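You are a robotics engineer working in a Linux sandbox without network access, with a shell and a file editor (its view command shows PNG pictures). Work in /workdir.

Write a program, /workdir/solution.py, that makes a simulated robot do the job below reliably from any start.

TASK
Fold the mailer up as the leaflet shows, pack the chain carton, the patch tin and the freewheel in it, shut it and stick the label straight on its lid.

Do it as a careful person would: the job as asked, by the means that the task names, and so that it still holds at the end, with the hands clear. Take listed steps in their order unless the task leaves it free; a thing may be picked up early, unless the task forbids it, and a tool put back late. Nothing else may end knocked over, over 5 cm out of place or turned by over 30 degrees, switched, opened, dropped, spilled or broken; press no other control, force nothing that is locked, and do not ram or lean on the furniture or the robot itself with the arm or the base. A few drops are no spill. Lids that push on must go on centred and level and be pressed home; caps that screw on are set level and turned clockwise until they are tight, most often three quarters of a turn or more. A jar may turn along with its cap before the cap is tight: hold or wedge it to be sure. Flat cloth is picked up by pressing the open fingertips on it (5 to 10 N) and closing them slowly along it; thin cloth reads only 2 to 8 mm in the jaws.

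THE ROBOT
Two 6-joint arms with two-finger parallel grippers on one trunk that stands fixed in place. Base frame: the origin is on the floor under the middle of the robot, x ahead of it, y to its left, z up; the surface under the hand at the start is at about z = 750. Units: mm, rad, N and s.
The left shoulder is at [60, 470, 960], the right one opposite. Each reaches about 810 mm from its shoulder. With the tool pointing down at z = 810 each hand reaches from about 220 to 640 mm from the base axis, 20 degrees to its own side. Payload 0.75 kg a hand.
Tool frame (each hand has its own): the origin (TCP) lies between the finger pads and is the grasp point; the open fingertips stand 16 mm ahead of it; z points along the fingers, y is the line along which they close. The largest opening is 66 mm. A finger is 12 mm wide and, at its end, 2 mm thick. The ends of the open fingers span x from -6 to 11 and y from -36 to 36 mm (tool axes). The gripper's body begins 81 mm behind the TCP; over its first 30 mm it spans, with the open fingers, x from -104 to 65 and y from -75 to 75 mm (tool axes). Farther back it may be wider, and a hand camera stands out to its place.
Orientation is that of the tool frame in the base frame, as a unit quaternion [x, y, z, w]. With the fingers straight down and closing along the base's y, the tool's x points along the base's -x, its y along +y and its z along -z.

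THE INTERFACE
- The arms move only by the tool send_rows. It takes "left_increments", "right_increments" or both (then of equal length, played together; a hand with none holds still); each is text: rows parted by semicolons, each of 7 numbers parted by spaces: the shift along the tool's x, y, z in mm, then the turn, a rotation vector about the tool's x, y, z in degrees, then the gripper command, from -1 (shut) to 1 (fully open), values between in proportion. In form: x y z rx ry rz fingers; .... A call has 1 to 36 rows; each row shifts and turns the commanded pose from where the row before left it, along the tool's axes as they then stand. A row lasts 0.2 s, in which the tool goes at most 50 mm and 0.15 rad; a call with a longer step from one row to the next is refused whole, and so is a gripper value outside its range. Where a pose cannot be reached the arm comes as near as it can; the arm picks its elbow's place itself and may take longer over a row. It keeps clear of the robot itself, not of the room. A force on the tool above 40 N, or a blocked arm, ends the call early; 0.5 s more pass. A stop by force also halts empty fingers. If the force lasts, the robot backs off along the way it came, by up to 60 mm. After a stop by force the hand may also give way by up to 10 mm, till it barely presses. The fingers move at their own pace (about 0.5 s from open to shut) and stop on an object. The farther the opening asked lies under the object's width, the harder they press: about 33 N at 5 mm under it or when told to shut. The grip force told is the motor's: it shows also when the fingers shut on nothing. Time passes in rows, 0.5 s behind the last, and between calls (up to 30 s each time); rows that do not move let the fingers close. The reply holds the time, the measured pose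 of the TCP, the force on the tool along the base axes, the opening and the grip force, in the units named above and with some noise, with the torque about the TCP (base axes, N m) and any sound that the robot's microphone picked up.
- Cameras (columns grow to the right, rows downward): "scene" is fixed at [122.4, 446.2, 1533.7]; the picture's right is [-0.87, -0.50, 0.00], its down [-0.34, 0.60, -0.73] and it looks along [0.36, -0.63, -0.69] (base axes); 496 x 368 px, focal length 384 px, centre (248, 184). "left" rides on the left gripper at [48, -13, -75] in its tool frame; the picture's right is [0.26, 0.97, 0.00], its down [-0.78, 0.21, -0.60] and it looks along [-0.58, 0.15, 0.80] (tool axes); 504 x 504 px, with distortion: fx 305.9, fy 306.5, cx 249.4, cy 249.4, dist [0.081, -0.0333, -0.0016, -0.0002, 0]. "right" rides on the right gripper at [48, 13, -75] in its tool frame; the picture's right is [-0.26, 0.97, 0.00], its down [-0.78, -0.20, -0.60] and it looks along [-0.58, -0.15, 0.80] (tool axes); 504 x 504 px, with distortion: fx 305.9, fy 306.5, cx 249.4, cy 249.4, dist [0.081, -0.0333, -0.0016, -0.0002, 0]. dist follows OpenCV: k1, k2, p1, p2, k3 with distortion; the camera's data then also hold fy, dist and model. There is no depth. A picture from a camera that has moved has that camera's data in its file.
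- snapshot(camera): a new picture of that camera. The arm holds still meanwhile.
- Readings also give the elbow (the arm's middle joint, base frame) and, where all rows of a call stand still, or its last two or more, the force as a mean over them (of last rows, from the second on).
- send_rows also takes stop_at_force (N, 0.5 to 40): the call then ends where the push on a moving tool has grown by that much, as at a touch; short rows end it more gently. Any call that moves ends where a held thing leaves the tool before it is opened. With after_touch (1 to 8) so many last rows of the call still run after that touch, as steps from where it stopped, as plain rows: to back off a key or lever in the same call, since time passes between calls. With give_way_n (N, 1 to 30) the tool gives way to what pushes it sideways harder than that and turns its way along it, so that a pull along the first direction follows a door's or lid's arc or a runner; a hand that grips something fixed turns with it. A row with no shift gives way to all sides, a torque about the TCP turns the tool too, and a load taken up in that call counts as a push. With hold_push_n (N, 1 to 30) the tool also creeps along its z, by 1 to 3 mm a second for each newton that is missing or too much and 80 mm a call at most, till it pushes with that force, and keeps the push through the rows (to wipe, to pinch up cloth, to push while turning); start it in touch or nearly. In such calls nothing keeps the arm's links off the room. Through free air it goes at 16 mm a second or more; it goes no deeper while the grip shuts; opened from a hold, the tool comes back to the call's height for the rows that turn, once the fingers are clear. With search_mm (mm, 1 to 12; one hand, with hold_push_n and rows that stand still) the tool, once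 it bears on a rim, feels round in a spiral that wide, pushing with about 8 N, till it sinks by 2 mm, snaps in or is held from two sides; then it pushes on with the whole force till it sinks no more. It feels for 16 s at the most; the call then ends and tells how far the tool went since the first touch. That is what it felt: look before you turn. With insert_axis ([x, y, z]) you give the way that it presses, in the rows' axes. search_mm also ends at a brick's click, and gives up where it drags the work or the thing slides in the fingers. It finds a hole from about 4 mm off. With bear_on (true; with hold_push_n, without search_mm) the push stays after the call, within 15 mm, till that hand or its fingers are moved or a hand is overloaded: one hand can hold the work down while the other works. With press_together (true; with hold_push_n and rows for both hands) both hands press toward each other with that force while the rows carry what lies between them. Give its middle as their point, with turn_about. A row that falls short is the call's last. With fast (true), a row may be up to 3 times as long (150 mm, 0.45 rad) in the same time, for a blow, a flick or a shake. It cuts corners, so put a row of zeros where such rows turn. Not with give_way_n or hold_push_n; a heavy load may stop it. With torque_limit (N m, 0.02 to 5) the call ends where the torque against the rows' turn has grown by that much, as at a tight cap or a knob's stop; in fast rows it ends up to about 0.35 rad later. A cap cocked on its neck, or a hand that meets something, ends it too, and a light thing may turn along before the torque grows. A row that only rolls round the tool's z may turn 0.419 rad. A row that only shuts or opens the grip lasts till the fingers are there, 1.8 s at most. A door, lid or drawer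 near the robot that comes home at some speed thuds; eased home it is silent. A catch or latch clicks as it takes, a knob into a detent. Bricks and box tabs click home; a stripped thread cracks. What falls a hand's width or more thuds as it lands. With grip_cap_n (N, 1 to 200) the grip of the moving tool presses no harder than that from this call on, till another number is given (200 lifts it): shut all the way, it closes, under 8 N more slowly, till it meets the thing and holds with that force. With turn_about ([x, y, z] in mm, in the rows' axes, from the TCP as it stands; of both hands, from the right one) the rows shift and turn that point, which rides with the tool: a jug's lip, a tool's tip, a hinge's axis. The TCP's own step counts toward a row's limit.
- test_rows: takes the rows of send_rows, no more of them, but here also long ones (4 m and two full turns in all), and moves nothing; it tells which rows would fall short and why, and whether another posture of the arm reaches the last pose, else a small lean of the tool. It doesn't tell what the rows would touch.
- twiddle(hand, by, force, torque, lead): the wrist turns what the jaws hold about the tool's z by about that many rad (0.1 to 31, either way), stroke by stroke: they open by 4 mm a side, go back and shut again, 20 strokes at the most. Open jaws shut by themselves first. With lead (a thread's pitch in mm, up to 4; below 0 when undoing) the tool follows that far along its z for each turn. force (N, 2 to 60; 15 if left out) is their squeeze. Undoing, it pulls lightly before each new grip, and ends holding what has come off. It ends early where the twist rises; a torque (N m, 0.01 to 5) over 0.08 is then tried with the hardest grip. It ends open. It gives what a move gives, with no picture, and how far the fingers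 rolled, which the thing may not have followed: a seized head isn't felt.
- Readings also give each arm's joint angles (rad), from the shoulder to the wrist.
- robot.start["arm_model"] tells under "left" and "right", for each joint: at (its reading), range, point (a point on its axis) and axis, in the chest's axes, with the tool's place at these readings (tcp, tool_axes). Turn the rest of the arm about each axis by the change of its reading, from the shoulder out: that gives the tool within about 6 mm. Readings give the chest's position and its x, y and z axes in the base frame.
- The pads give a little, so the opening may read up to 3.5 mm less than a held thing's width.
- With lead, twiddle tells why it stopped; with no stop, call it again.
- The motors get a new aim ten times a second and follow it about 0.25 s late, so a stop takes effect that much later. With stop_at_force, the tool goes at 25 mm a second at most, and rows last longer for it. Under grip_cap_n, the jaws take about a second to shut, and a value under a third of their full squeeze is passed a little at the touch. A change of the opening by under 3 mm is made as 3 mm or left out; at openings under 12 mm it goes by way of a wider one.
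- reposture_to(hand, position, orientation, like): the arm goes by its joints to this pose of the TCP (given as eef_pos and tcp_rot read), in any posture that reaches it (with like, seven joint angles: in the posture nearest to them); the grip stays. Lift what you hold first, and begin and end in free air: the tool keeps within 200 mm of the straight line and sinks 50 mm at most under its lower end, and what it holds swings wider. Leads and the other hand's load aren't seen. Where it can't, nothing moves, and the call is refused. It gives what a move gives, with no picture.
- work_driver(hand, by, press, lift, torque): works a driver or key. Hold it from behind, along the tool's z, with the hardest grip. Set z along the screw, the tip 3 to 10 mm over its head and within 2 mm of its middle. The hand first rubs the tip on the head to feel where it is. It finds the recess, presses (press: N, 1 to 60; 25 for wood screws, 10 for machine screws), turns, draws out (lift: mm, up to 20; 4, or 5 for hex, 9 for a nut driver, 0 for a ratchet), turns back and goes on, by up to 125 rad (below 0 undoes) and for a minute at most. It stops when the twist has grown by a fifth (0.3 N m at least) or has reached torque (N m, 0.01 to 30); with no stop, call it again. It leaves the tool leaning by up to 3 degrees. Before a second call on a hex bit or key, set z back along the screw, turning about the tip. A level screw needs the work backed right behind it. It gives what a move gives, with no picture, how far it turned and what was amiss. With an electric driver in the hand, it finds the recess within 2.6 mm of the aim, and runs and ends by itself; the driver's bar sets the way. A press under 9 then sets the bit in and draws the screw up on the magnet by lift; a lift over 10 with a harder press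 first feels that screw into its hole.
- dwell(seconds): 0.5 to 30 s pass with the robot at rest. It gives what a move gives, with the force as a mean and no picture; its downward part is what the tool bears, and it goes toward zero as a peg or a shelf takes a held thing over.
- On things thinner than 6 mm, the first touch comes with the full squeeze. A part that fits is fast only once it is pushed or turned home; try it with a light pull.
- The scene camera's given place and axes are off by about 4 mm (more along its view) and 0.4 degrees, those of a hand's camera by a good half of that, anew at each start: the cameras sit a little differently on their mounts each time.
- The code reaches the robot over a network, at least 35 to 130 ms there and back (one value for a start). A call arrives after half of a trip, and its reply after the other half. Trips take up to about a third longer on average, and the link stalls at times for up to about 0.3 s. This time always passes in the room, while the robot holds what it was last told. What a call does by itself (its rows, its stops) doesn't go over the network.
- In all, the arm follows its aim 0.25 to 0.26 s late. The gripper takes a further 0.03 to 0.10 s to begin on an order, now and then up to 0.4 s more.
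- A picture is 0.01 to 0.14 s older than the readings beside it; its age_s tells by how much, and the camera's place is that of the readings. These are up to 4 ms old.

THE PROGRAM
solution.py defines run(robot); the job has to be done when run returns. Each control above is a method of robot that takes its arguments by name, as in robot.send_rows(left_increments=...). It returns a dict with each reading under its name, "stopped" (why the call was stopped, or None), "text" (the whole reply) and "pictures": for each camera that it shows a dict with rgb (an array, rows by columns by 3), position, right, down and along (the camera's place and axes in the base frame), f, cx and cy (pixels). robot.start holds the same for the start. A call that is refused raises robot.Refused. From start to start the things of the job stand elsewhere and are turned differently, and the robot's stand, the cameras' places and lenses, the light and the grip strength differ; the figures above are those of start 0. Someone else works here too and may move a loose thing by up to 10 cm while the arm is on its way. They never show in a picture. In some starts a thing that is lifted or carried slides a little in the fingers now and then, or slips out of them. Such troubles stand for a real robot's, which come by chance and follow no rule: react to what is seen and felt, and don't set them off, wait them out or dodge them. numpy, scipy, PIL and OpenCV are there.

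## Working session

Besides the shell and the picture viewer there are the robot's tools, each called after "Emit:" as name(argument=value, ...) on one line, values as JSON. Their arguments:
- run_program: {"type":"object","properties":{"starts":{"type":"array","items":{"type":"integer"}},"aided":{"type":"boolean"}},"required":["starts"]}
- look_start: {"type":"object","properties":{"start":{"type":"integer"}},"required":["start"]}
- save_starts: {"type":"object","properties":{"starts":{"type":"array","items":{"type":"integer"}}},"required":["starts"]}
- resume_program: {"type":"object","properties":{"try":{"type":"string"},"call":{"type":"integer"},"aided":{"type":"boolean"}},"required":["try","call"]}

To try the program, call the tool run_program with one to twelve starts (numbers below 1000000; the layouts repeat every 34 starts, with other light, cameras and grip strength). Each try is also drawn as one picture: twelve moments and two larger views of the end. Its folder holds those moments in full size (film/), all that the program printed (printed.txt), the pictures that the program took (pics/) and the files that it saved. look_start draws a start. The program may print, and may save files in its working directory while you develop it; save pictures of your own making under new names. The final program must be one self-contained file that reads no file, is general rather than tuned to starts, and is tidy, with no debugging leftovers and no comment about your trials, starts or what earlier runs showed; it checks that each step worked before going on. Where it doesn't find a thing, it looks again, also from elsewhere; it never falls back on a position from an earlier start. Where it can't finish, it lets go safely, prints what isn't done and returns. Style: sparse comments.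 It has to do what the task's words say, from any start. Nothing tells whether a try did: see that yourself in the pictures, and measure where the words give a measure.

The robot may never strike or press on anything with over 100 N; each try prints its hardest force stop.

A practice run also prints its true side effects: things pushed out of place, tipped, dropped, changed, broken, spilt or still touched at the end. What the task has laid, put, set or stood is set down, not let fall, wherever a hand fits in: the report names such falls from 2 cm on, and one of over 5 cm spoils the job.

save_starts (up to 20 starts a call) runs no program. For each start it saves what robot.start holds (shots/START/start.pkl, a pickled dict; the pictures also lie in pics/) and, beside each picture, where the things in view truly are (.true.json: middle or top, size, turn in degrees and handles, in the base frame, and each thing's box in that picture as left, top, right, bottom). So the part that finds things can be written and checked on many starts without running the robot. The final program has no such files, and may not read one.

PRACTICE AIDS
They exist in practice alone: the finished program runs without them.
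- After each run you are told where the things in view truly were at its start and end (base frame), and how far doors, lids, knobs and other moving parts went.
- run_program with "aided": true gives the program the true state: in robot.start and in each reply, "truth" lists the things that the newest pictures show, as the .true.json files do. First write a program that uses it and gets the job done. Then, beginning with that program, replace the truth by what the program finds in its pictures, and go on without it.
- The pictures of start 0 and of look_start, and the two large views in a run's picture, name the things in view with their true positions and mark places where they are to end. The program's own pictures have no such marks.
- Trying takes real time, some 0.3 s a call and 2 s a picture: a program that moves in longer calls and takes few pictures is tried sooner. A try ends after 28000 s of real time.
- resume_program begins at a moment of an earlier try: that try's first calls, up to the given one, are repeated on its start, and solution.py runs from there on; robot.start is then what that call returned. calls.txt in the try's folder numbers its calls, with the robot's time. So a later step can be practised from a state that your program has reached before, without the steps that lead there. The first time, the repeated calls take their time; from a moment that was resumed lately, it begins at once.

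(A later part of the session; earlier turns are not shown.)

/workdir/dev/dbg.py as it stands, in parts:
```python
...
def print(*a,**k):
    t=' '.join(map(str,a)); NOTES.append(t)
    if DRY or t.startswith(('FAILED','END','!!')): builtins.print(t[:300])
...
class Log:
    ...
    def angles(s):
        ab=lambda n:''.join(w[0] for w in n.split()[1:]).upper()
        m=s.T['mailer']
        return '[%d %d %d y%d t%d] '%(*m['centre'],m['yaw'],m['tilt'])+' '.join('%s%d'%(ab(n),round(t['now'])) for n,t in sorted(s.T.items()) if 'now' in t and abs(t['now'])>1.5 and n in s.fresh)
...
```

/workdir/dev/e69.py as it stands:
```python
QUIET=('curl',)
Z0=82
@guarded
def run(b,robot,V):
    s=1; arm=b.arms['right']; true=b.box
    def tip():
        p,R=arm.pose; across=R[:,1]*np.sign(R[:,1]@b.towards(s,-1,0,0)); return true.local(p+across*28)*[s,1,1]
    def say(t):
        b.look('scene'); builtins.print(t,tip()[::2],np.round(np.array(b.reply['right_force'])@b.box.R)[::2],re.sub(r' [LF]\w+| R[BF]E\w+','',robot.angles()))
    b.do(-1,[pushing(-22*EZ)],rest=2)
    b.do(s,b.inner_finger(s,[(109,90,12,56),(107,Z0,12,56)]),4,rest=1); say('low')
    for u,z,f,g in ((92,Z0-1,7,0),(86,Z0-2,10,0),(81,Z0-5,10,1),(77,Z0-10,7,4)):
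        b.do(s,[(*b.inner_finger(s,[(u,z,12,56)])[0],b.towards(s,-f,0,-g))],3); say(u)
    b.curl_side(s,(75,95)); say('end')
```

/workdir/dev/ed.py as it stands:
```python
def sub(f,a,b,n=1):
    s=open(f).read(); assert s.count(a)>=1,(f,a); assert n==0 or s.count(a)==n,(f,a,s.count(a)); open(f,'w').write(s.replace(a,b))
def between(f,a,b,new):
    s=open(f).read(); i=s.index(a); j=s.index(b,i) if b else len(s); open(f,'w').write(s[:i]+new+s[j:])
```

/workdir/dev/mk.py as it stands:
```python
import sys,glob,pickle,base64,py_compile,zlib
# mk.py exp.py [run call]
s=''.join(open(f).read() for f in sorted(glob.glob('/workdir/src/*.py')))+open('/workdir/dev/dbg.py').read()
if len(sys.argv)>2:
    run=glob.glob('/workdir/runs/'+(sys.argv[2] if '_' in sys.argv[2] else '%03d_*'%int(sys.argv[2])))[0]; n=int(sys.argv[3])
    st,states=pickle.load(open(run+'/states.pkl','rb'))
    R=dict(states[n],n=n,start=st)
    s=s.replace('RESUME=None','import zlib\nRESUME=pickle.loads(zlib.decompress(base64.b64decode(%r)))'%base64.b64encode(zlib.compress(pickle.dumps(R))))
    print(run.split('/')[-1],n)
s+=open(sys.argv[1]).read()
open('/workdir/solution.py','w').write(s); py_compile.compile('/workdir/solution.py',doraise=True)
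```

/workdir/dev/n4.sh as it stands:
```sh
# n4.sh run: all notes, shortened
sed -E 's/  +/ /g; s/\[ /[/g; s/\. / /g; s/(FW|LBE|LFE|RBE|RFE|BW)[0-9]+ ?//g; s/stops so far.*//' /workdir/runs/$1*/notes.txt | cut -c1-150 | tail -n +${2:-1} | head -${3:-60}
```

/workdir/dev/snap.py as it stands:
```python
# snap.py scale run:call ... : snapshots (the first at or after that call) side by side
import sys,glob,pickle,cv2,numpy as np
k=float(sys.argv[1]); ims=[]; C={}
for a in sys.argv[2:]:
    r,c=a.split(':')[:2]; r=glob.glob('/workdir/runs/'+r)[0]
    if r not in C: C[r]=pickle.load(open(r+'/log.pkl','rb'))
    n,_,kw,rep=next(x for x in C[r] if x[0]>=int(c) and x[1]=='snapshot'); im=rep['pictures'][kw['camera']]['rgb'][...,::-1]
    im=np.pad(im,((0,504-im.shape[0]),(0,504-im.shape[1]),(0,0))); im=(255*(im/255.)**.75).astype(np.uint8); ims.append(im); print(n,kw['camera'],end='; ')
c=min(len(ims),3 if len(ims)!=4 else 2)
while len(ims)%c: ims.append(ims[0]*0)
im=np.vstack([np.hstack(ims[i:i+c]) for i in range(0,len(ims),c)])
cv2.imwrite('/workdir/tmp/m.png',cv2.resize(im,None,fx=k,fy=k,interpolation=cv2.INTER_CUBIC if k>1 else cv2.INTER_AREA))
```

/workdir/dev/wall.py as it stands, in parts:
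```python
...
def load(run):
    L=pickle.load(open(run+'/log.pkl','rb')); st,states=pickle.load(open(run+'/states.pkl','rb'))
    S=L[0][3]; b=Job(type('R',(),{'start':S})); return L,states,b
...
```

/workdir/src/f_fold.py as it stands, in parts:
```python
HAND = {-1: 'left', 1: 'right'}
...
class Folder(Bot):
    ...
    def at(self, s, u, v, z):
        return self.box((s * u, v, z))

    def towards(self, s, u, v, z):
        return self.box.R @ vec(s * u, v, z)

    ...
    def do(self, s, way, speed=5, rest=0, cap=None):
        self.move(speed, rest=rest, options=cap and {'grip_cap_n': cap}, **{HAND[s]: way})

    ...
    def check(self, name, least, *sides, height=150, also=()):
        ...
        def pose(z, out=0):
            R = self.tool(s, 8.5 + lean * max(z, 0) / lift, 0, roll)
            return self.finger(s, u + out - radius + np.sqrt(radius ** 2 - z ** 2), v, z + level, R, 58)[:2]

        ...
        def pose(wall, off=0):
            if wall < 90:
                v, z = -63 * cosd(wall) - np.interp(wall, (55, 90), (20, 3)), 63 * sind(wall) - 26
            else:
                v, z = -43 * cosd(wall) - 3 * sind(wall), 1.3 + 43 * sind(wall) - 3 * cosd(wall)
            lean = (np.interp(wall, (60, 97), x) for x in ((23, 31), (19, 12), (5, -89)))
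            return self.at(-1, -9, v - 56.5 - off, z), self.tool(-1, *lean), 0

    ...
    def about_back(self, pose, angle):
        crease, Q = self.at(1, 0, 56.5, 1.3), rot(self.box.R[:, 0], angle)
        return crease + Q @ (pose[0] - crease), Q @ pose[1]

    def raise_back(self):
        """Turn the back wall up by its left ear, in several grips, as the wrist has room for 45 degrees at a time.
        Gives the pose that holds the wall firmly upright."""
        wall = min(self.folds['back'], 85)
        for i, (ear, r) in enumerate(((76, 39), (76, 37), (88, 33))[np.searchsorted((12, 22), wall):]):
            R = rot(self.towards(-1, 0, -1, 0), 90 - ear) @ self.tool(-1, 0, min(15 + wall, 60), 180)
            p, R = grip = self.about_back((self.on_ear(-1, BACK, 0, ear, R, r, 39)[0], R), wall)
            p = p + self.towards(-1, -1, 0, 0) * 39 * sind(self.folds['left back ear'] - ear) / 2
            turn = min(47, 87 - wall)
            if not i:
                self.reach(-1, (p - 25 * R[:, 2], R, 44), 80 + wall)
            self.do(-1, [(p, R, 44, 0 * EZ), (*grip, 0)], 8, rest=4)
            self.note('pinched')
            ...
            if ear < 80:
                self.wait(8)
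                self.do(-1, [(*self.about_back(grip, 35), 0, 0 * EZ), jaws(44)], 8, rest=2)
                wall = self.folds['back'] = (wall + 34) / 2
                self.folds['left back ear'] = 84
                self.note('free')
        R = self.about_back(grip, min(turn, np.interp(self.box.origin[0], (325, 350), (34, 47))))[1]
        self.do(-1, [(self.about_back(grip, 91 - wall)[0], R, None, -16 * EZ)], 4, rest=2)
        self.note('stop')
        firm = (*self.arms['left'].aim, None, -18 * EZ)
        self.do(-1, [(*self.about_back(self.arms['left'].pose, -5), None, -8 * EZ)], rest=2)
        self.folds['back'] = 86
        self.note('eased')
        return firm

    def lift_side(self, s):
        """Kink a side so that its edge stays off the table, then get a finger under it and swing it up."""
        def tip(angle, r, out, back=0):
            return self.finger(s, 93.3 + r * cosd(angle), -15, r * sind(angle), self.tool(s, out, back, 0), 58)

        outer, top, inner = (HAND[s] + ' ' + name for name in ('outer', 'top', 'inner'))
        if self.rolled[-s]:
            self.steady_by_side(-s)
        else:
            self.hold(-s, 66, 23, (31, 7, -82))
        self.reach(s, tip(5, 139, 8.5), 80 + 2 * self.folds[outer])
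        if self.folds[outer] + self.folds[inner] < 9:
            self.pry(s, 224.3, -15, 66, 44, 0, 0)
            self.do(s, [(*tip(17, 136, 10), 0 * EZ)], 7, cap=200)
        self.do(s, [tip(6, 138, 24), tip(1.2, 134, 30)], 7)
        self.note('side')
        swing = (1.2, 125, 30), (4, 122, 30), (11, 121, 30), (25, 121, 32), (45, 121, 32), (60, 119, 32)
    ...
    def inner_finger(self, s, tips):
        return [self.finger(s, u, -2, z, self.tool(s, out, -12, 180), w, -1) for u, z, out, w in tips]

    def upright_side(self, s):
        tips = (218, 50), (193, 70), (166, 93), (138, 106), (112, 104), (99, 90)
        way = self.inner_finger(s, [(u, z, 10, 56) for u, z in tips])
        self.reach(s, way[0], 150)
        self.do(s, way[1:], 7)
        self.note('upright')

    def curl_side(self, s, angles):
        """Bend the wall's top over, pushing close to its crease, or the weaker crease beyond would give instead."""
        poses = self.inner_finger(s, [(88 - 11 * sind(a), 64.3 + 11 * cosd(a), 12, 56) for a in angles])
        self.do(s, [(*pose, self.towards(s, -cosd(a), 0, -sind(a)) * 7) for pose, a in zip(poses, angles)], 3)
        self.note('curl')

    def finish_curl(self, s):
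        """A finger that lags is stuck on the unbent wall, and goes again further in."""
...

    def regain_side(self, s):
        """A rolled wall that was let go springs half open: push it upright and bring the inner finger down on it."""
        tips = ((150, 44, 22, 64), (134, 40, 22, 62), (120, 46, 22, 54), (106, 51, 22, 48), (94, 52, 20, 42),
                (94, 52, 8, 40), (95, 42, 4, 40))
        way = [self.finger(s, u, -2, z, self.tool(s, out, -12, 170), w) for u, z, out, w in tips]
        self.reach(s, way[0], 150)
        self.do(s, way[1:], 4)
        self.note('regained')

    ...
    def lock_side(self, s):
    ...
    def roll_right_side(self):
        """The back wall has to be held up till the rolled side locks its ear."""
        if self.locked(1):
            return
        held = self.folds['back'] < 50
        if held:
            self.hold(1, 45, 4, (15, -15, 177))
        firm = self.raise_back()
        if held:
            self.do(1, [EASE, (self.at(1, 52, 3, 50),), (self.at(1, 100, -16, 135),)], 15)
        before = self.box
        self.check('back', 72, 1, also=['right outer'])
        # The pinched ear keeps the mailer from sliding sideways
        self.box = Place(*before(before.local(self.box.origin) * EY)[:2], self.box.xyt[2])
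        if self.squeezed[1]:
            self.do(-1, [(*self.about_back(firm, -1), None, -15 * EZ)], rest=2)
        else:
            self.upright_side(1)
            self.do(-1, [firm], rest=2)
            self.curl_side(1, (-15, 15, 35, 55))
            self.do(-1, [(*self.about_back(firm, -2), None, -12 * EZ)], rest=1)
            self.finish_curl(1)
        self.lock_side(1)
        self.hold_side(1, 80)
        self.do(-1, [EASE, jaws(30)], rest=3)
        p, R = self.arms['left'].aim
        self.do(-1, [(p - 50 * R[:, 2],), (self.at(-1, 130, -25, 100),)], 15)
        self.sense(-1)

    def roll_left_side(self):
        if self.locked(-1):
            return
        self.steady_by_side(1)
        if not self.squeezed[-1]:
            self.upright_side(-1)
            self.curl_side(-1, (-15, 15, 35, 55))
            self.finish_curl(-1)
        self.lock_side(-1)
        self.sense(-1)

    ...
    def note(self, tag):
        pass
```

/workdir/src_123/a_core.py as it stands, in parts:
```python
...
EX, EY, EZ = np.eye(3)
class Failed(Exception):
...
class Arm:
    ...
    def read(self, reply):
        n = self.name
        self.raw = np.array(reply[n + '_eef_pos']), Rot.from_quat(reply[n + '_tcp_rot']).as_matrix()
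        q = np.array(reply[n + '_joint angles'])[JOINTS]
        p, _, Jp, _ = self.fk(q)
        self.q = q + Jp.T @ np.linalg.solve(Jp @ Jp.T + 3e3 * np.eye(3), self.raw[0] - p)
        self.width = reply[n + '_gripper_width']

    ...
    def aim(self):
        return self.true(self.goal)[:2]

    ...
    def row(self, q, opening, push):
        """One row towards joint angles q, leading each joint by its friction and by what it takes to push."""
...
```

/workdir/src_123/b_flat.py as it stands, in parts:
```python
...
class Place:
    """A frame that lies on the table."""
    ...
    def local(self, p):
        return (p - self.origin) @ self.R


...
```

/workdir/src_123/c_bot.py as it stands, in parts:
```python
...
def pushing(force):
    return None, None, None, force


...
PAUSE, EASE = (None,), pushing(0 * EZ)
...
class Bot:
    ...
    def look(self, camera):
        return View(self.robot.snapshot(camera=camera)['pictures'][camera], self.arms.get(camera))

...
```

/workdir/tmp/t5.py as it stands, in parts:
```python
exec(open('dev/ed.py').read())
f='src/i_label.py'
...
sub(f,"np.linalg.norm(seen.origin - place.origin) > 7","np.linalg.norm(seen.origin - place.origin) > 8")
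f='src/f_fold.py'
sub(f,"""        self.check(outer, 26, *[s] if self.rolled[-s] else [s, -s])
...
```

Emit:
resume_program(try="123_start264", call=240, aided=true)

```text
start 264: the program ran to its end; ended at 690 s after 13 calls; force stops 0; side effects: spares box left back ear is still touched; spares box right inner is still touched; picture: runs/126_start264/film.png
truly, at the start (base frame, mm): mailer middle [243.0, -110.0, 751.0], turned -75.0 degrees; chain carton middle [473.0, 103.0, 759.0], turned -89.0 degrees; mailer inside top [247.0, -109.0, 753.0], turned -75.0 degrees; patch tin middle [556.0, 261.0, 758.0], turned 48.0 degrees; freewheel middle [275.0, 197.0, 758.0], turned -154.0 degrees; label middle [509.0, -356.0, 825.0], turned -112.0 degrees; mailer right back ear middle [356.0, -199.0, 751.0], turned to 0.0 degrees (shut 90.0, open 0.0); mailer right lid wing middle [439.0, -168.0, 751.0], turned to 0.0 degrees (shut 90.0, open 0.0); mailer right outer wall middle [275.0, -231.0, 751.0], turned to -0.0 degrees (shut 90.0, open 0.0); mailer right wall top middle [283.0, -265.0, 751.0], turned to 0.0 degrees (shut 90.0, open 0.0); mailer back wall middle [328.0, -88.0, 751.0], turned to -0.0 degrees (shut 90.0, open 0.0); mailer right inner wall middle [292.0, -298.0, 751.0], turned to 0.0 degrees (shut 90.0, open 0.0); mailer lid middle [412.0, -66.0, 751.0], turned to -0.0 degrees (shut 90.0, open 0.0); mailer left back ear middle [298.0, 23.0, 751.0], turned to 0.0 degrees (shut 90.0, open 0.0); mailer left inner wall middle [194.0, 78.0, 751.0], turned to 0.0 degrees (shut 90.0, open 0.0); mailer left wall top middle [203.0, 45.0, 751.0], turned to 0.0 degrees (shut 90.0, open 0.0)
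truly, at the end (base frame, mm): mailer middle [345.0, -30.0, 751.0], turned -89.0 degrees; chain carton middle [354.0, 290.0, 759.0], turned 180.0 degrees; patch tin middle [556.0, 261.0, 758.0], turned 48.0 degrees; freewheel middle [469.0, 279.0, 758.0], turned -124.0 degrees; label middle [509.0, -356.0, 825.0], turned -112.0 degrees; mailer right wall top middle [347.0, -124.0, 815.0], turned to 79.2 degrees (shut 90.0, open 0.0); mailer left back ear middle [378.0, 60.0, 784.0], turned to 90.8 degrees (shut 90.0, open 0.0); mailer right outer wall middle [347.0, -125.0, 783.0], turned to 86.8 degrees (shut 90.0, open 0.0); mailer left front ear middle [310.0, 59.0, 783.0], turned to 90.0 degrees (shut 90.0, open 0.0); mailer right inner wall middle [346.0, -90.0, 811.0], turned to 23.8 degrees (shut 90.0, open 0.0); mailer left outer wall middle [342.0, 95.0, 752.0], turned to 0.8 degrees (shut 90.0, open 0.0); mailer left wall top middle [341.0, 129.0, 752.0], turned to -0.1 degrees (shut 90.0, open 0.0); mailer right lid wing middle [418.0, -134.0, 869.0], turned to 0.4 degrees (shut 90.0, open 0.0); mailer left lid wing middle [413.0, 77.0, 869.0], turned to 0.3 degrees (shut 90.0, open 0.0); mailer back wall middle [405.0, -29.0, 783.0], turned to 83.1 degrees (shut 90.0, open 0.0); mailer left inner wall middle [340.0, 164.0, 753.0], turned to 0.0 degrees (shut 90.0, open 0.0)
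truly, parts that move: mailer right back ear turns from 90 (shut) to 0 (open) degrees: 0 at the start, 0 to 101.8 on the way, 101.8 at the end; mailer right lid wing turns from 90 (shut) to 0 (open) degrees: 0 at the start, 0 to 0.4 on the way, 0.4 at the end; mailer right outer wall turns from 90 (shut) to 0 (open) degrees: -0 at the start, -0 to 91 on the way, 86.8 at the end; mailer right wall top turns from 90 (shut) to 0 (open) degrees: 0 at the start, 0 to 79.2 on the way, 79.2 at the end; mailer back wall turns from 90 (shut) to 0 (open) degrees: -0 at the start, -0 to 83.1 on the way, 83.1 at the end; mailer right inner wall turns from 90 (shut) to 0 (open) degrees: 0 at the start, 0 to 24 on the way, 23.8 at the end; mailer lid turns from 90 (shut) to 0 (open) degrees: -0 at the start, -0 to -0 on the way, -0 at the end; mailer left back ear turns from 90 (shut) to 0 (open) degrees: 0 at the start, 0 to 91.4 on the way, 90.8 at the end
low [109.3  81.8] [2. 4.] [346 -34 752 y-87 t1] RIW15 ROW79 RWT3
92 [88.3 83.5] [9. 2.] [345 -34 753 y-87 t1] RIW14 ROW90 RWT5
86 [81.  83.3] [13.  3.] [345 -32 754 y-88 t1] RIW23 ROW91 RWT17
81 [75.4 80. ] [12.  4.] [344 -31 753 y-89 t1] BW83 RIW23 ROW91 RWT33
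77 [72.1 75.2] [9. 6.] [345 -30 751 y-89 t0] BW83 RIW24 ROW91 RWT46
end [74.4 67.2] [-1. 16.] [345 -30 751 y-89 t0] BW83 RIW24 ROW87 RWT79
END 253 690.4 [345 -30 751 y-89 t0] BW83 LBE91 LFE90 RIW24 ROW87 RWT79
```

```bash
cd /workdir && sed -i 's/^Z0=82/Z0=87/' dev/e69.py && python dev/mk.py dev/e69.py 123_start264 240
```

```text
123_start264 240
```

Emit:
resume_program(try="123_start264", call=240, aided=true)

```text
start 264: the program ran to its end; ended at 690 s after 13 calls; force stops 0; side effects: spares box left back ear is still touched; spares box right inner is still touched; picture: runs/127_start264/film.png
truly, at the start (base frame, mm): mailer middle [243.0, -110.0, 751.0], turned -75.0 degrees; chain carton middle [473.0, 103.0, 759.0], turned -89.0 degrees; mailer inside top [247.0, -109.0, 753.0], turned -75.0 degrees; patch tin middle [556.0, 261.0, 758.0], turned 48.0 degrees; freewheel middle [275.0, 197.0, 758.0], turned -154.0 degrees; label middle [509.0, -356.0, 825.0], turned -112.0 degrees; mailer right back ear middle [356.0, -199.0, 751.0], turned to 0.0 degrees (shut 90.0, open 0.0); mailer right lid wing middle [439.0, -168.0, 751.0], turned to 0.0 degrees (shut 90.0, open 0.0); mailer right outer wall middle [275.0, -231.0, 751.0], turned to -0.0 degrees (shut 90.0, open 0.0); mailer right wall top middle [283.0, -265.0, 751.0], turned to 0.0 degrees (shut 90.0, open 0.0); mailer back wall middle [328.0, -88.0, 751.0], turned to -0.0 degrees (shut 90.0, open 0.0); mailer right inner wall middle [292.0, -298.0, 751.0], turned to 0.0 degrees (shut 90.0, open 0.0); mailer lid middle [412.0, -66.0, 751.0], turned to -0.0 degrees (shut 90.0, open 0.0); mailer left back ear middle [298.0, 23.0, 751.0], turned to 0.0 degrees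 (shut 90.0, open 0.0); mailer left inner wall middle [194.0, 78.0, 751.0], turned to 0.0 degrees (shut 90.0, open 0.0); mailer left wall top middle [203.0, 45.0, 751.0], turned to 0.0 degrees (shut 90.0, open 0.0)
truly, at the end (base frame, mm): mailer middle [345.0, -32.0, 751.0], turned -88.0 degrees; chain carton middle [354.0, 290.0, 759.0], turned 180.0 degrees; mailer inside top [349.0, -32.0, 753.0], turned -88.0 degrees; patch tin middle [556.0, 261.0, 758.0], turned 48.0 degrees; freewheel middle [469.0, 279.0, 758.0], turned -124.0 degrees; label middle [509.0, -356.0, 825.0], turned -112.0 degrees; mailer right wall top middle [348.0, -127.0, 815.0], turned to 77.7 degrees (shut 90.0, open 0.0); mailer left back ear middle [377.0, 59.0, 784.0], turned to 90.1 degrees (shut 90.0, open 0.0); mailer right outer wall middle [348.0, -128.0, 783.0], turned to 85.4 degrees (shut 90.0, open 0.0); mailer left front ear middle [309.0, 57.0, 783.0], turned to 90.0 degrees (shut 90.0, open 0.0); mailer right inner wall middle [347.0, -93.0, 811.0], turned to 26.3 degrees (shut 90.0, open 0.0); mailer left outer wall middle [340.0, 93.0, 752.0], turned to 0.8 degrees (shut 90.0, open 0.0); mailer left wall top middle [339.0, 128.0, 752.0], turned to -0.1 degrees (shut 90.0, open 0.0); mailer right lid wing middle [419.0, -134.0, 869.0], turned to 0.4 degrees (shut 90.0, open 0.0); mailer left lid wing middle [412.0, 76.0, 869.0], turned to 0.3 degrees (shut 90.0, open 0.0); mailer back wall middle [405.0, -30.0, 783.0], turned to 83.1 degrees (shut 90.0, open 0.0)
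truly, parts that move: mailer right back ear turns from 90 (shut) to 0 (open) degrees: 0 at the start, 0 to 102.6 on the way, 102.6 at the end; mailer right lid wing turns from 90 (shut) to 0 (open) degrees: 0 at the start, 0 to 0.4 on the way, 0.4 at the end; mailer right outer wall turns from 90 (shut) to 0 (open) degrees: -0 at the start, -0 to 90.9 on the way, 85.4 at the end; mailer right wall top turns from 90 (shut) to 0 (open) degrees: 0 at the start, 0 to 77.7 on the way, 77.7 at the end; mailer back wall turns from 90 (shut) to 0 (open) degrees: -0 at the start, -0 to 83.1 on the way, 83.1 at the end; mailer right inner wall turns from 90 (shut) to 0 (open) degrees: 0 at the start, 0 to 26.3 on the way, 26.3 at the end; mailer lid turns from 90 (shut) to 0 (open) degrees: -0 at the start, -0 to -0 on the way, -0 at the end; mailer left back ear turns from 90 (shut) to 0 (open) degrees: 0 at the start, 0 to 90.9 on the way, 90.1 at the end
low [107.1  89.7] [1. 4.] [346 -35 753 y-87 t1] RIW15 ROW79 RWT3
92 [87.1 88.7] [9. 2.] [345 -34 753 y-87 t1] RIW15 ROW90 RWT3
86 [79.9 88.7] [11.  2.] [344 -33 754 y-88 t2] BW83 RIW23 ROW91 RWT13
81 [74.4 85.2] [11.  4.] [344 -32 754 y-88 t1] BW83 RIW26 ROW91 RWT26
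77 [72.4 78.5] [10.  5.] [345 -32 751 y-88 t0] RIW26 ROW91 RWT37
end [74.6 66.9] [ 0. 15.] [345 -32 751 y-88 t0] BW83 RIW26 ROW85 RWT78
END 253 690.4 [345 -32 751 y-88 t0] BW83 LBE90 LFE90 RIW26 ROW85 RWT78
```

```bash
cd /workdir && cat dev/ed.py && cp -r src src_125 && python - <<'E'
exec(open('dev/ed.py').read())
f='src/f_fold.py'
sub(f,'''        Gives the pose that holds the wall firmly upright."""''','''        Gives the hand's pose with the ear standing on the floor, which stops the wall just past upright."""''')
sub(f,'''        wall = min(self.folds['back'], 85)
''','''        arm, wall = self.arms['left'], min(self.folds['back'], 85)
''')
between(f,"        self.note('stop')\n","    def lift_side",'''        self.note('stop')
        for push in (21, 26, 31):
            before = arm.pose[0][2]
            self.do(-1, [pushing(-push * EZ)], rest=2)
            self.note('seat')
            if before - arm.pose[0][2] < 1:
                break
        return arm.pose

    def lean_back(self, seated, angle):
        """Hold the back wall an angle short of its stop. The joints have friction, so go by the hand's height."""
        arm, (p, R) = self.arms['left'], self.about_back(seated, -angle)
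        push = 12
        for _ in range(6):
            self.do(-1, [(p, R, None, -push * EZ)], rest=2)
            self.note('eased')
            miss = arm.pose[0][2] - p[2]
            if abs(miss) < .8:
                break
            push = np.clip(push + 2 * miss + np.sign(miss), -5, 30)
        self.folds['back'] = 92 - angle

''')
E
sed -n '/def raise_back/,/def lift_side/p' src/f_fold.py
```

```text
def sub(f,a,b,n=1):
    s=open(f).read(); assert s.count(a)>=1,(f,a); assert n==0 or s.count(a)==n,(f,a,s.count(a)); open(f,'w').write(s.replace(a,b))
def between(f,a,b,new):
    s=open(f).read(); i=s.index(a); j=s.index(b,i) if b else len(s); open(f,'w').write(s[:i]+new+s[j:])
    def raise_back(self):
        """Turn the back wall up by its left ear, in several grips, as the wrist has room for 45 degrees at a time.
        Gives the hand's pose with the ear standing on the floor, which stops the wall just past upright."""
        arm, wall = self.arms['left'], min(self.folds['back'], 85)
        for i, (ear, r) in enumerate(((76, 39), (76, 37), (88, 33))[np.searchsorted((12, 22), wall):]):
            R = rot(self.towards(-1, 0, -1, 0), 90 - ear) @ self.tool(-1, 0, min(15 + wall, 60), 180)
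            p, R = grip = self.about_back((self.on_ear(-1, BACK, 0, ear, R, r, 39)[0], R), wall)
            p = p + self.towards(-1, -1, 0, 0) * 39 * sind(self.folds['left back ear'] - ear) / 2
            turn = min(47, 87 - wall)
            if not i:
                self.reach(-1, (p - 25 * R[:, 2], R, 44), 80 + wall)
            self.do(-1, [(p, R, 44, 0 * EZ), (*grip, 0)], 8, rest=4)
            self.note('pinched')
            self.check_pinch(-1)
            self.do(-1, [(*self.about_back(grip, a), 0, -3 * EZ) for a in np.linspace(0, turn, 7)[1:]], 5, rest=1)
            self.note('turned')
            if ear < 80:
                self.wait(8)
                self.do(-1, [(*self.about_back(grip, 35), 0, 0 * EZ), jaws(44)], 8, rest=2)
                wall = self.folds['back'] = (wall + 34) / 2
                self.folds['left back ear'] = 84
                self.note('free')
        R = self.about_back(grip, min(turn, np.interp(self.box.origin[0], (325, 350), (34, 47))))[1]
        self.do(-1, [(self.about_back(grip, 91 - wall)[0], R, None, -16 * EZ)], 4, rest=2)
        self.note('stop')
        for push in (21, 26, 31):
            before = arm.pose[0][2]
            self.do(-1, [pushing(-push * EZ)], rest=2)
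            self.note('seat')
            if before - arm.pose[0][2] < 1:
                break
        return arm.pose

    def lean_back(self, seated, angle):
        """Hold the back wall an angle short of its stop. The joints have friction, so go by the hand's height."""
        arm, (p, R) = self.arms['left'], self.about_back(seated, -angle)
        push = 12
        for _ in range(6):
            self.do(-1, [(p, R, None, -push * EZ)], rest=2)
            self.note('eased')
            miss = arm.pose[0][2] - p[2]
            if abs(miss) < .8:
                break
            push = np.clip(push + 2 * miss + np.sign(miss), -5, 30)
        self.folds['back'] = 92 - angle

    def lift_side(self, s):
```

```bash
cd /workdir && python - <<'E'
exec(open('dev/ed.py').read())
f='src/f_fold.py'
between(f,"        push = 12\n","        self.folds['back'] = 92 - angle",'''        push = arm.push[2]
        for _ in range(8):
            self.do(-1, [(p, R, None, push * EZ)], rest=2)
            self.note('eased')
            miss = p[2] - arm.pose[0][2]
            if abs(miss) < .8:
                break
            push = np.clip(push + 1.5 * miss + np.sign(miss), -30, 5)
''')
between(f,"    def curl_side","    def regain_side",'''    def push_side(self, s, *steps):
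        """Steps of the inner fingertip: (u, z, push inwards, push downwards)."""
        poses = self.inner_finger(s, [(u, z, 12, 56) for u, z, _, _ in steps])
        self.do(s, [(*pose, self.towards(s, -step[2], 0, -step[3])) for pose, step in zip(poses, steps)], 3)
        self.note('curl')

    def curl_side(self, s):
        """Bend the wall's top over by a level push. Dragged downwards, the weaker crease beyond would give instead."""
        arm = self.arms[HAND[s]]
        inside, beside, above = self.inner_finger(s, [(68, 52, 10, 56), (90, 72, 12, 56), (109, 90, 12, 56)])
        for _ in range(3):
            self.do(s, [above, *self.inner_finger(s, [(107, 85, 12, 56)])], 4, rest=1)
            self.push_side(s, (92, 84, 7, 0), (86, 83, 10, 0), (81, 80, 10, 1), (77, 74, 7, 4))
            self.push_side(s, (77, 67, 2, 7), (77, 63, 0, 7))
            if arm.pose[0][2] - arm.aim[0][2] < 8:
                self.do(s, [(*inside, -4 * EZ)], 4, rest=1)
                self.note('inside')
                if np.linalg.norm(arm.pose[0] - arm.aim[0]) < 9:
                    return
            self.do(s, [(*beside, 0 * EZ)], 5)
            self.box = Place(*self.at(s, -3, 0, 0)[:2], self.box.xyt[2])
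        raise Failed('the top of the side does not bend')

''')
sub(f,'''        firm = self.raise_back()
''','''        seated = self.raise_back()
        self.lean_back(seated, 5)
''')
between(f,"        if self.squeezed[1]:\n            self.do(-1, [(*self.about_back(firm","        self.lock_side(1)",'''        if not self.squeezed[1]:
            self.upright_side(1)
            self.lean_back(seated, 3)
            self.curl_side(1)
        self.lean_back(seated, 3)
''')
sub(f,'''            self.curl_side(-1, (-15, 15, 35, 55))
            self.finish_curl(-1)
''','''            self.curl_side(-1)
''')
E
cat > dev/e70.py <<'E'
QUIET=()
@guarded
def run(b,robot,V):
    self=b; arm=b.arms['left']
    old=b.note
    def note(tag,hands=None):
        if tag in ('seat','eased','upright','curl','inside','squeezed','push'):
            b.look('scene'); a=b.arms[b.last]
            builtins.print(robot.n,tag,'z%.1f e%.1f ff%.0f F%.0f'%(a.pose[0][2]-750,a.pose[0][2]-a.aim[0][2],-a.push[2],b.reply[b.last+'_force'][2]),re.sub(r' [LF]\w+| R[BF]E\w+','',robot.angles()),b.clicks)
        old(tag,hands)
    b.note=note
    b.clicks=0
    for push in (21, 26, 31):
        before = arm.pose[0][2]
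        self.do(-1, [pushing(-push * EZ)], rest=2)
        self.note('seat')
        if before - arm.pose[0][2] < 1:
            break
    seated=arm.pose
    self.lean_back(seated, 5)
    self.do(1, [EASE, (self.at(1, 52, 3, 50),), (self.at(1, 100, -16, 135),)], 15)
    before = self.box
    self.check('back', 72, 1, also=['right outer'])
    self.box = Place(*before(before.local(self.box.origin) * EY)[:2], self.box.xyt[2])
    self.upright_side(1)
    self.lean_back(seated, 3)
    self.curl_side(1)
    self.lean_back(seated, 3)
    self.lock_side(1)
E
python dev/mk.py dev/e70.py 123_start261 258; grep -E '^25[5-9] ' runs/123_start261/notes.txt | cut -c1-150
```

```text
123_start261 258
255 free l [-98.7  51.   48.3] e[-0.3 -0.1 -0.9] F[-6 -5  1] w44 [347 -26 751 y-91 t0] BW25 FW85 LBE82 LFE92 RBE102 RFE89 ROW49 
256 pinched l [-93.2  70.   47.1] e[-1.9  1.8  1.2] F[-10 -11   1] w2 [347 -26 751 y-91 t0] BW24 FW85 LBE88 LFE92 RBE102 RFE89 ROW49 
257 turned l [-92.9  32.7  41.6] e[-1.7  0.8  1.3] F[7 3 2] w2 [347 -26 751 y-91 t0] BW70 FW85 LBE88 LFE92 RBE102 RFE89 ROW49 
258 stop l [-93.3  24.3  34.1] e[-2.   3.5  3.7] F[ 3  5 20] w2 [347 -26 751 y-91 t0] BW82 FW85 LBE88 LFE91 RBE102 RFE89 ROW49 
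259 eased l [-93.9  26.9  36.6] e[-0.7 -0.5 -0.2] F[2 1 0] w2 [347 -26 751 y-91 t0] BW77 FW85 LBE87 LFE91 RBE102 RFE89 ROW49 
```

Emit:
resume_program(try="123_start261", call=258, aided=true)

```text
start 261: the program crashed; ended at 830 s after 54 calls; force stops 0; side effects: spares box left back ear is still touched; spares box right inner is still touched; picture: runs/128_start261/film.png
truly, at the start (base frame, mm): mailer middle [353.0, -85.0, 751.0], turned -101.0 degrees; chain carton middle [570.0, 89.0, 759.0], turned -40.0 degrees; mailer inside top [357.0, -86.0, 753.0], turned -101.0 degrees; patch tin middle [257.0, 144.0, 758.0], turned -96.0 degrees; freewheel middle [290.0, 233.0, 758.0], turned -175.0 degrees; label middle [588.0, -486.0, 825.0], turned -78.0 degrees; mailer left front ear middle [290.0, 44.0, 751.0], turned to -0.0 degrees (shut 90.0, open 0.0); mailer left outer wall middle [377.0, 37.0, 751.0], turned to -0.0 degrees (shut 90.0, open 0.0); mailer left wall top middle [384.0, 72.0, 751.0], turned to 0.0 degrees (shut 90.0, open 0.0); mailer right outer wall middle [329.0, -208.0, 751.0], turned to -0.0 degrees (shut 90.0, open 0.0); mailer right front ear middle [246.0, -182.0, 751.0], turned to -0.0 degrees (shut 90.0, open 0.0); mailer left inner wall middle [390.0, 105.0, 751.0], turned to 0.0 degrees (shut 90.0, open 0.0); mailer right wall top middle [323.0, -242.0, 751.0], turned to 0.0 degrees (shut 90.0, open 0.0); mailer front wall middle [267.0, -69.0, 751.0], turned to 0.0 degrees (shut 90.0, open 0.0); mailer right inner wall middle [316.0, -276.0, 751.0], turned to 0.0 degrees (shut 90.0, open 0.0); mailer right back ear middle [416.0, -215.0, 751.0], turned to 0.0 degrees (shut 90.0, open 0.0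)
truly, at the end (base frame, mm): mailer middle [345.0, -19.0, 752.0], turned -92.0 degrees; chain carton middle [483.0, 291.0, 759.0], turned -1.0 degrees; mailer inside top [349.0, -19.0, 754.0], turned -92.0 degrees; patch tin middle [297.0, 249.0, 758.0], turned -80.0 degrees; freewheel middle [596.0, 278.0, 758.0], turned 127.0 degrees; label middle [588.0, -486.0, 825.0], turned -78.0 degrees; mailer right wall top middle [341.0, -142.0, 808.0], turned to 79.4 degrees (shut 90.0, open 0.0); mailer left back ear middle [383.0, 70.0, 785.0], turned to 89.3 degrees (shut 90.0, open 0.0); mailer right inner wall middle [342.0, -111.0, 822.0], turned to 19.9 degrees (shut 90.0, open 0.0); mailer left front ear middle [313.0, 72.0, 784.0], turned to 90.0 degrees (shut 90.0, open 0.0); mailer left outer wall middle [349.0, 106.0, 752.0], turned to 0.5 degrees (shut 90.0, open 0.0); mailer right outer wall middle [342.0, -129.0, 779.0], turned to 58.8 degrees (shut 90.0, open 0.0); mailer right back ear middle [378.0, -105.0, 785.0], turned to 101.9 degrees (shut 90.0, open 0.0); mailer left wall top middle [350.0, 141.0, 753.0], turned to 0.2 degrees (shut 90.0, open 0.0); mailer right lid wing middle [410.0, -126.0, 871.0], turned to 0.6 degrees (shut 90.0, open 0.0); mailer left lid wing middle [417.0, 84.0, 870.0], turned to 0.6 degrees (shut 90.0, open 0.0)
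truly, parts that move: mailer left front ear turns from 90 (shut) to 0 (open) degrees: -0 at the start, -59 to 154 on the way, 90 at the end; mailer left outer wall turns from 90 (shut) to 0 (open) degrees: -0 at the start, -0 to 0.8 on the way, 0.5 at the end; mailer left wall top turns from 90 (shut) to 0 (open) degrees: 0 at the start, -0.1 to 0.3 on the way, 0.2 at the end; mailer right outer wall turns from 90 (shut) to 0 (open) degrees: -0 at the start, -0.1 to 93.3 on the way, 58.8 at the end; mailer right front ear turns from 90 (shut) to 0 (open) degrees: -0 at the start, -58.1 to 152.1 on the way, 85.3 at the end; mailer left inner wall turns from 90 (shut) to 0 (open) degrees: 0 at the start, 0 to 0.1 on the way, 0 at the end; mailer right wall top turns from 90 (shut) to 0 (open) degrees: 0 at the start, -0.4 to 83.1 on the way, 79.4 at the end; mailer front wall turns from 90 (shut) to 0 (open) degrees: 0 at the start, 0 to 154.8 on the way, 84.2 at the end
260 seat z34.1 e3.6 ff21 F25 [347 -26 751 y-91 t0] BW82 ROW49 0
262 eased z35.1 e-1.6 ff21 F4 [347 -26 751 y-91 t0] BW80 ROW49 0
264 eased z35.3 e-1.5 ff18 F-0 [347 -26 751 y-90 t0] BW79 ROW49 0
266 eased z35.4 e-1.3 ff14 F-0 [346 -26 751 y-90 t0] BW79 ROW49 0
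268 eased z35.5 e-1.3 ff11 F0 [346 -26 751 y-90 t0] BW79 ROW49 0
270 eased z35.5 e-1.2 ff8 F-1 [346 -26 752 y-90 t0] BW79 ROW49 0
272 eased z35.9 e-0.9 ff6 F-1 [346 -26 752 y-90 t0] BW79 ROW49 0
274 eased z36.2 e-0.6 ff3 F-0 [346 -26 752 y-90 t0] BW79 ROW49 0
284 upright z86.5 e1.3 ff-0 F2 [350 -26 755 y-90 t3] RIW16 ROW84 RWT5 0
286 eased z39.2 e3.4 ff3 F1 [350 -24 755 y-90 t2] RIW16 ROW83 RWT4 0
288 eased z36.3 e0.6 ff9 F1 [347 -23 753 y-90 t1] RIW15 ROW83 RWT4 0
291 curl z72.7 e4.5 ff4 F8 [346 -16 752 y-91 t0] RIW23 ROW93 RWT27 0
293 curl z62.4 e5.2 ff7 F17 [346 -16 752 y-91 t0] RIW21 ROW86 RWT77 0
295 inside z62.6 e15.4 ff4 F22 [349 -15 752 y-91 t0] RIW20 ROW93 RWT75 0
299 curl z71.6 e3.4 ff4 F5 [344 -18 752 y-92 t0] RIW16 ROW83 RWT64 0
301 curl z62.4 e5.2 ff7 F16 [344 -18 752 y-92 t0] RIW22 ROW76 RWT81 0
303 inside z61.5 e14.3 ff4 F19 [347 -17 752 y-92 t0] RIW22 ROW84 RWT80 0
307 curl z71.6 e3.3 ff4 F3 [344 -17 752 y-93 t0] RIW16 ROW80 RWT70 0
309 curl z61.9 e4.6 ff7 F15 [344 -17 752 y-93 t0] RIW22 ROW76 RWT83 0
311 inside z61.5 e14.3 ff4 F16 [345 -17 752 y-93 t1] RIW23 ROW81 RWT81 0
FAILED 312 the top of the side does not bend ['curl_side']
END 312 830.0 [345 -19 752 y-92 t1] LBE89 LFE90 RBE102 RFE85 RIW20 ROW59 RWT79
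Traceback (most recent call last):
  File "solution.py", line 2265, in run
    finally: print('END',robot.n,b.reply['clock'],robot.angles() if 'mailer' in robot.T else ''); robot.save()
                                                                                                  ~~~~~~~~~~^^
  File "solution.py", line 2240, in save
    pickle.dump(s.log,open('log.pkl','wb')); pickle.dump((st,s.states),open('states.pkl','wb'))
                                             ~~~~~~~~~~~^^^^^^^^^^^^^^^^^^^^^^^^^^^^^^^^^^^^^^^
AttributeError: Can't get local object 'run.<locals>.note'
```

```bash
cd /workdir && python - <<'E'
import pickle,numpy as np
np.set_printoptions(suppress=True,precision=2,linewidth=200)
L=pickle.load(open('runs/128_start261/log.pkl','rb'))
for n,name,k,r in L[:18]:
    if name=='snapshot': continue
    rows=k.get('left_increments')
    tot=np.sum([[float(x) for x in row.split()] for row in rows.split(';')],0)[:6] if rows else None
    print(n,name,tot,r['left_eef_pos'],r['left_force'],r['left_wrist_torque'],np.array(r['left_joint angles'])*1000,[l for l in r['text'].split('\n') if not l.startswith(('left','right','chest','clock'))])
E
python dev/snap.py 1 123_start261:258 2>&1 | tail -1; ls runs/128_start261/film | head -20
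```

```text
258 start None [363.2, 69.4, 795.5] [4.9, -3.0, 21.2] [0.1, -0.01, 0.12] [ 1112.   621.     0.  1700.  -817.   703. -1482.] []
259 send_rows [-4.69 -2.55  3.51  0.52 -0.6  -0.01] [363.1, 69.4, 795.5] [5.1, -4.5, 24.8] [0.22, 0.24, 0.09] [ 1112.   621.     0.  1702.  -819.   703. -1475.] []
261 send_rows [ 26.76   5.09 -18.9   -2.06  -3.57  -1.65] [364.6, 71.0, 797.3] [2.8, -3.3, 3.8] [-0.19, -0.41, -0.4] [ 1073.   614.     0.  1667.  -639.   707. -1674.] []
263 send_rows [ 3.03  1.71 -2.69 -0.37  0.41  0.01] [364.2, 71.1, 797.5] [0.3, -0.4, -0.5] [-0.19, -0.14, -0.37] [ 1072.   614.     0.  1663.  -627.   712. -1684.] []
265 send_rows [ 2.86  1.6  -2.53 -0.35  0.39  0.01] [364.1, 71.0, 797.7] [-2.0, 1.9, -0.5] [-0.12, 0.08, -0.3] [ 1072.   614.     0.  1662.  -620.   714. -1689.] []
267 send_rows [ 2.63  1.46 -2.33 -0.32  0.36  0.01] [364.1, 70.8, 797.7] [-0.2, -0.4, 0.3] [-0.16, 0.28, -0.27] [ 1072.   614.     0.  1662.  -618.   716. -1689.] []
269 send_rows [ 2.64  1.46 -2.32 -0.32  0.36  0.01] [363.7, 70.7, 797.8] [-3.3, 4.6, -1.0] [-0.09, 0.3, -0.33] [ 1073.   614.     0.  1660.  -616.   717. -1686.] []
271 send_rows [ 2.55  1.39 -2.22 -0.3   0.35  0.01] [363.8, 70.4, 798.1] [-0.2, -1.6, -0.6] [0.03, 0.44, -0.12] [ 1073.   614.     0.  1660.  -621.   719. -1679.] []
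273 send_rows [ 2.11  1.15 -1.83 -0.25  0.29  0.01] [363.8, 70.5, 798.4] [-1.3, -1.1, -0.2] [0.06, 0.49, -0.03] [ 1073.   614.     0.  1660.  -623.   719. -1681.] []
275 send_rows None [365.8, 70.5, 799.6] [-0.4, -0.8, 0.8] [0.0, 0.15, -0.01] [ 1072.   613.     0.  1658.  -630.   719. -1681.] []
262 right; 00_0s.png
01_67s.png
02_122s.png
03_196s.png
04_317s.png
05_501s.png
06_757s.png
07_763s.png
08_793s.png
09_803s.png
10_817s.png
11_830s.png
```

```bash
cd /workdir && cat dev/snap.py; ls runs/128_start261/pics | head; python - <<'E'
import pickle,numpy as np,cv2
L=pickle.load(open('/workdir/runs/128_start261/log.pkl','rb'))
r=[x for x in L if x[0]==260][0][3]
im=r['pictures']['scene']['rgb']; print(im.shape)
a=cv2.resize(im[60:260,130:380],None,fx=3,fy=3,interpolation=cv2.INTER_CUBIC)
b=cv2.imread('/workdir/runs/128_start261/film/06_757s.png'); print(b.shape)
b=cv2.resize(b,None,fx=600/b.shape[0],fy=600/b.shape[0])
cv2.imwrite('/workdir/tmp/m.png',np.hstack([a[...,::-1],b]))
E
```

```text
# snap.py scale run:call ... : snapshots (the first at or after that call) side by side
import sys,glob,pickle,cv2,numpy as np
k=float(sys.argv[1]); ims=[]; C={}
for a in sys.argv[2:]:
    r,c=a.split(':')[:2]; r=glob.glob('/workdir/runs/'+r)[0]
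    if r not in C: C[r]=pickle.load(open(r+'/log.pkl','rb'))
    n,_,kw,rep=next(x for x in C[r] if x[0]>=int(c) and x[1]=='snapshot'); im=rep['pictures'][kw['camera']]['rgb'][...,::-1]
    im=np.pad(im,((0,504-im.shape[0]),(0,504-im.shape[1]),(0,0))); im=(255*(im/255.)**.75).astype(np.uint8); ims.append(im); print(n,kw['camera'],end='; ')
c=min(len(ims),3 if len(ims)!=4 else 2)
while len(ims)%c: ims.append(ims[0]*0)
im=np.vstack([np.hstack(ims[i:i+c]) for i in range(0,len(ims),c)])
cv2.imwrite('/workdir/tmp/m.png',cv2.resize(im,None,fx=k,fy=k,interpolation=cv2.INTER_CUBIC if k>1 else cv2.INTER_AREA))
308_scene.json
308_scene.png
310_scene.json
310_scene.png
312_scene.json
312_scene.png
314_scene.json
314_scene.png
316_scene.json
316_scene.png
(368, 496, 3)
(400, 640, 3)
```

View /workdir/tmp/m.png

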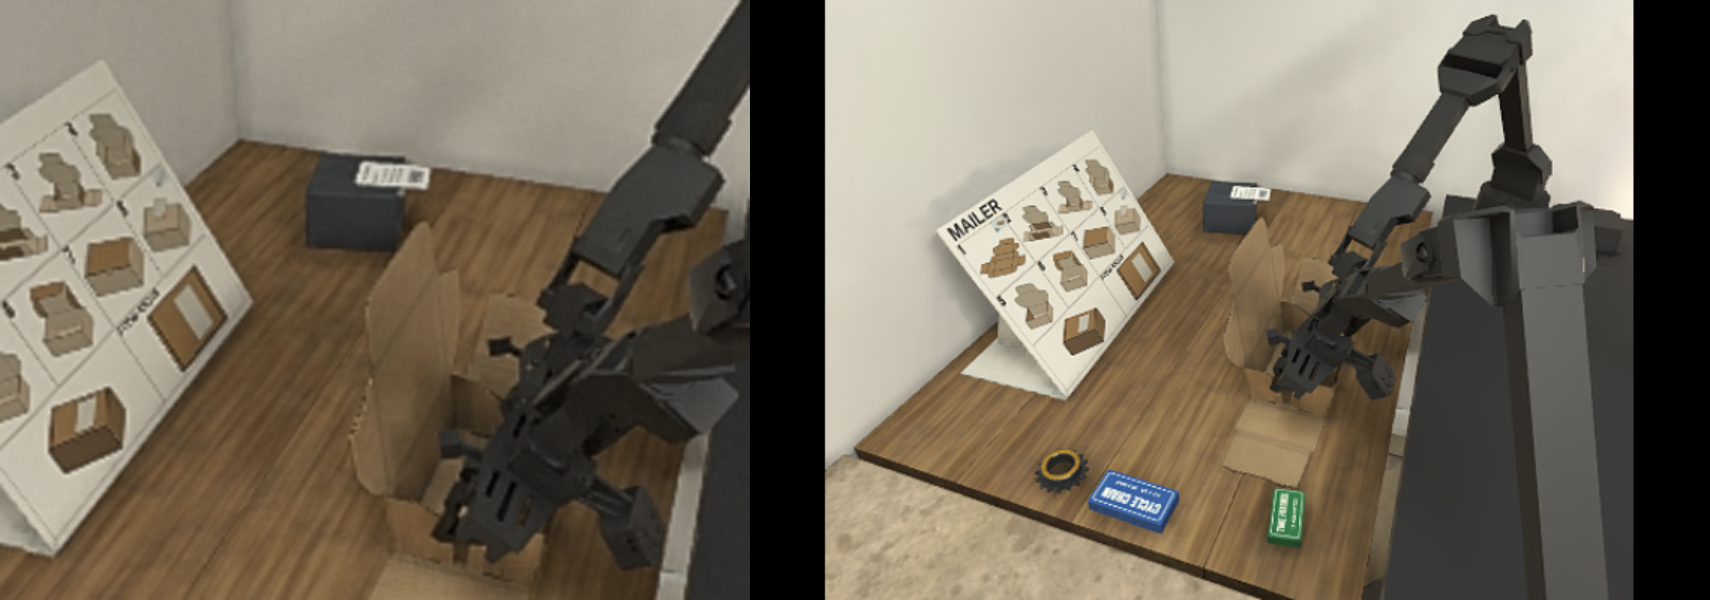

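```bash
cd /workdir && for d in runs/12[13]_*; do echo -n "${d: -3} "; grep -B1 -E '^[0-9]+ stop l ' $d/notes.txt | head -2 | sed -E 's/ R[A-Z]+-?[0-9]+//g; s/stops so far.*//; s/ +/ /g; s/ w[0-9] / /' | awk 'NR==1{match($0,/BW[0-9]+/); t=substr($0,RSTART,RLENGTH)} NR==2{print t, $0}'; done | sed -E 's/[0-9]+ stop l//' | sort -t W -k3
```

```text
256 BW70  [-89. 24.4 37.7] e[2.2 3.5 7.3] F[ 1 -3 20] [355 -36 751 y-91 t0] BW80 FW90 LBE88 LFE91 
261 BW70  [-93.3 24.3 34.1] e[-2. 3.5 3.7] F[ 3 5 20] [347 -26 751 y-91 t0] BW82 FW85 LBE88 LFE91 
216 BW71  [-93.2 24.8 33.9] e[-2. 4. 3.5] F[-6 -3 18] [338 -24 751 y-88 t0] BW83 FW88 LBE89 LFE90 
260 BW71  [-91.4 23.3 34.1] e[-0.2 2.5 3.7] F[ 6 5 19] [350 -26 751 y-88 t0] BW83 FW89 LBE87 LFE91 
257 BW69  [-93.4 25.1 31.7] e[-2.2 4.3 1.3] F[ 6 7 19] [357 -36 751 y-90 t0] BW83 FW89 LBE88 LFE90 
265 BW69  [-92.2 21.5 33.7] e[-0.9 0.7 3.3] F[-1 1 19] [352 -25 751 y-91 t0] BW84 FW88 LBE88 LFE90 
258 BW72  [-90.4 21.6 34.3] e[0.9 0.8 3.9] F[ 3 0 18] [357 -30 751 y-90 t0] BW86 FW88 LBE88 LFE91 
259 BW71  [-93.1 23. 32. ] e[-1.9 2.2 1.6] F[ 1 4 20] [357 -20 751 y-89 t0] BW86 FW89 LBE88 LFE91 
262 BW70  [-91.7 20.2 32.8] e[-0.5 -0.6 2.3] F[ 3 1 20] [356 -29 751 y-91 t0] BW87 FW88 LBE88 LFE91 
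220 221 BW69  [-91. 19.7 31.3] e[ 0.2 -1.2 0.9] F[-4 -5 16] [337 -18 751 y-92 t0] BW87 FW88 LBE88 LFE92 
217 BW70  [-92.8 22. 32.2] e[-1.6 1.2 1.8] F[ 3 4 21] [350 -33 751 y-90 t0] BW87 FW89 LBE88 LFE91 
264 BW71  [-91.1 22.4 32.4] e[0.2 1.6 2. ] F[ 3 0 22] [348 -36 751 y-86 t0] BW88 FW88 LBE88 LFE91 
236 BW71  [-93.1 19.5 33.1] e[-1.9 -1.3 2.7] F[-4 -3 20] [353 -28 751 y-90 t0] BW89 FW89 LBE88 LFE90 
215 BW71  [-90.9 19.4 31.9] e[ 0.3 -1.4 1.4] F[ 3 -1 21] [359 -26 751 y-93 t0] BW90 FW89 LBE88 LFE90 
218 BW70  [-92.7 18.8 27.8] e[-1.4 -2. -2.6] F[ 5 1 17] [353 -36 751 y-91 t0] BW92 FW85 LBE88 LFE90 
266 BW69  [-93.4 19.3 23.6] e[-2.2 -1.5 -6.8] F[ 6 4 14] [347 -32 751 y-87 t0] BW92 FW88 LBE87 LFE88 
204 BW71  [-92.8 20.1 26.1] e[-1.6 -0.7 -4.4] F[ 4 3 14] [362 -40 751 y-88 t0] BW92 FW88 LBE88 LFE89 
219 BW72  [-94.6 21. 27.6] e[-3.4 0.2 -2.9] F[ 4 4 16] [360 -22 751 y-90 t0] BW92 FW88 LBE88 LFE89 
254 BW72  [-92.9 19.5 28.8] e[-1.7 -1.4 -1.7] F[ 3 2 18] [354 -32 751 y-88 t0] BW92 FW88 LBE88 LFE89 
213 BW68  [-92.7 17.7 27.1] e[-1.4 -3.1 -3.4] F[ 3 -1 17] [356 -33 751 y-92 t0] BW92 FW88 LBE89 LFE90 
232 BW71  [-93.1 20. 28.7] e[-1.9 -0.8 -1.7] F[ 4 0 20] [348 -33 751 y-88 t0] BW92 FW88 LBE89 LFE90 
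237 BW73  [-94.7 20.8 26.2] e[-3.5 -0. -4.3] F[ 6 5 14] [362 -16 751 y-92 t0] BW92 FW89 LBE87 LFE88 
263 BW71  [-92.3 18. 27.9] e[-1.1 -2.8 -2.6] F[ 5 2 16] [363 -32 751 y-90 t0] BW92 FW90 LBE87 LFE89 
```

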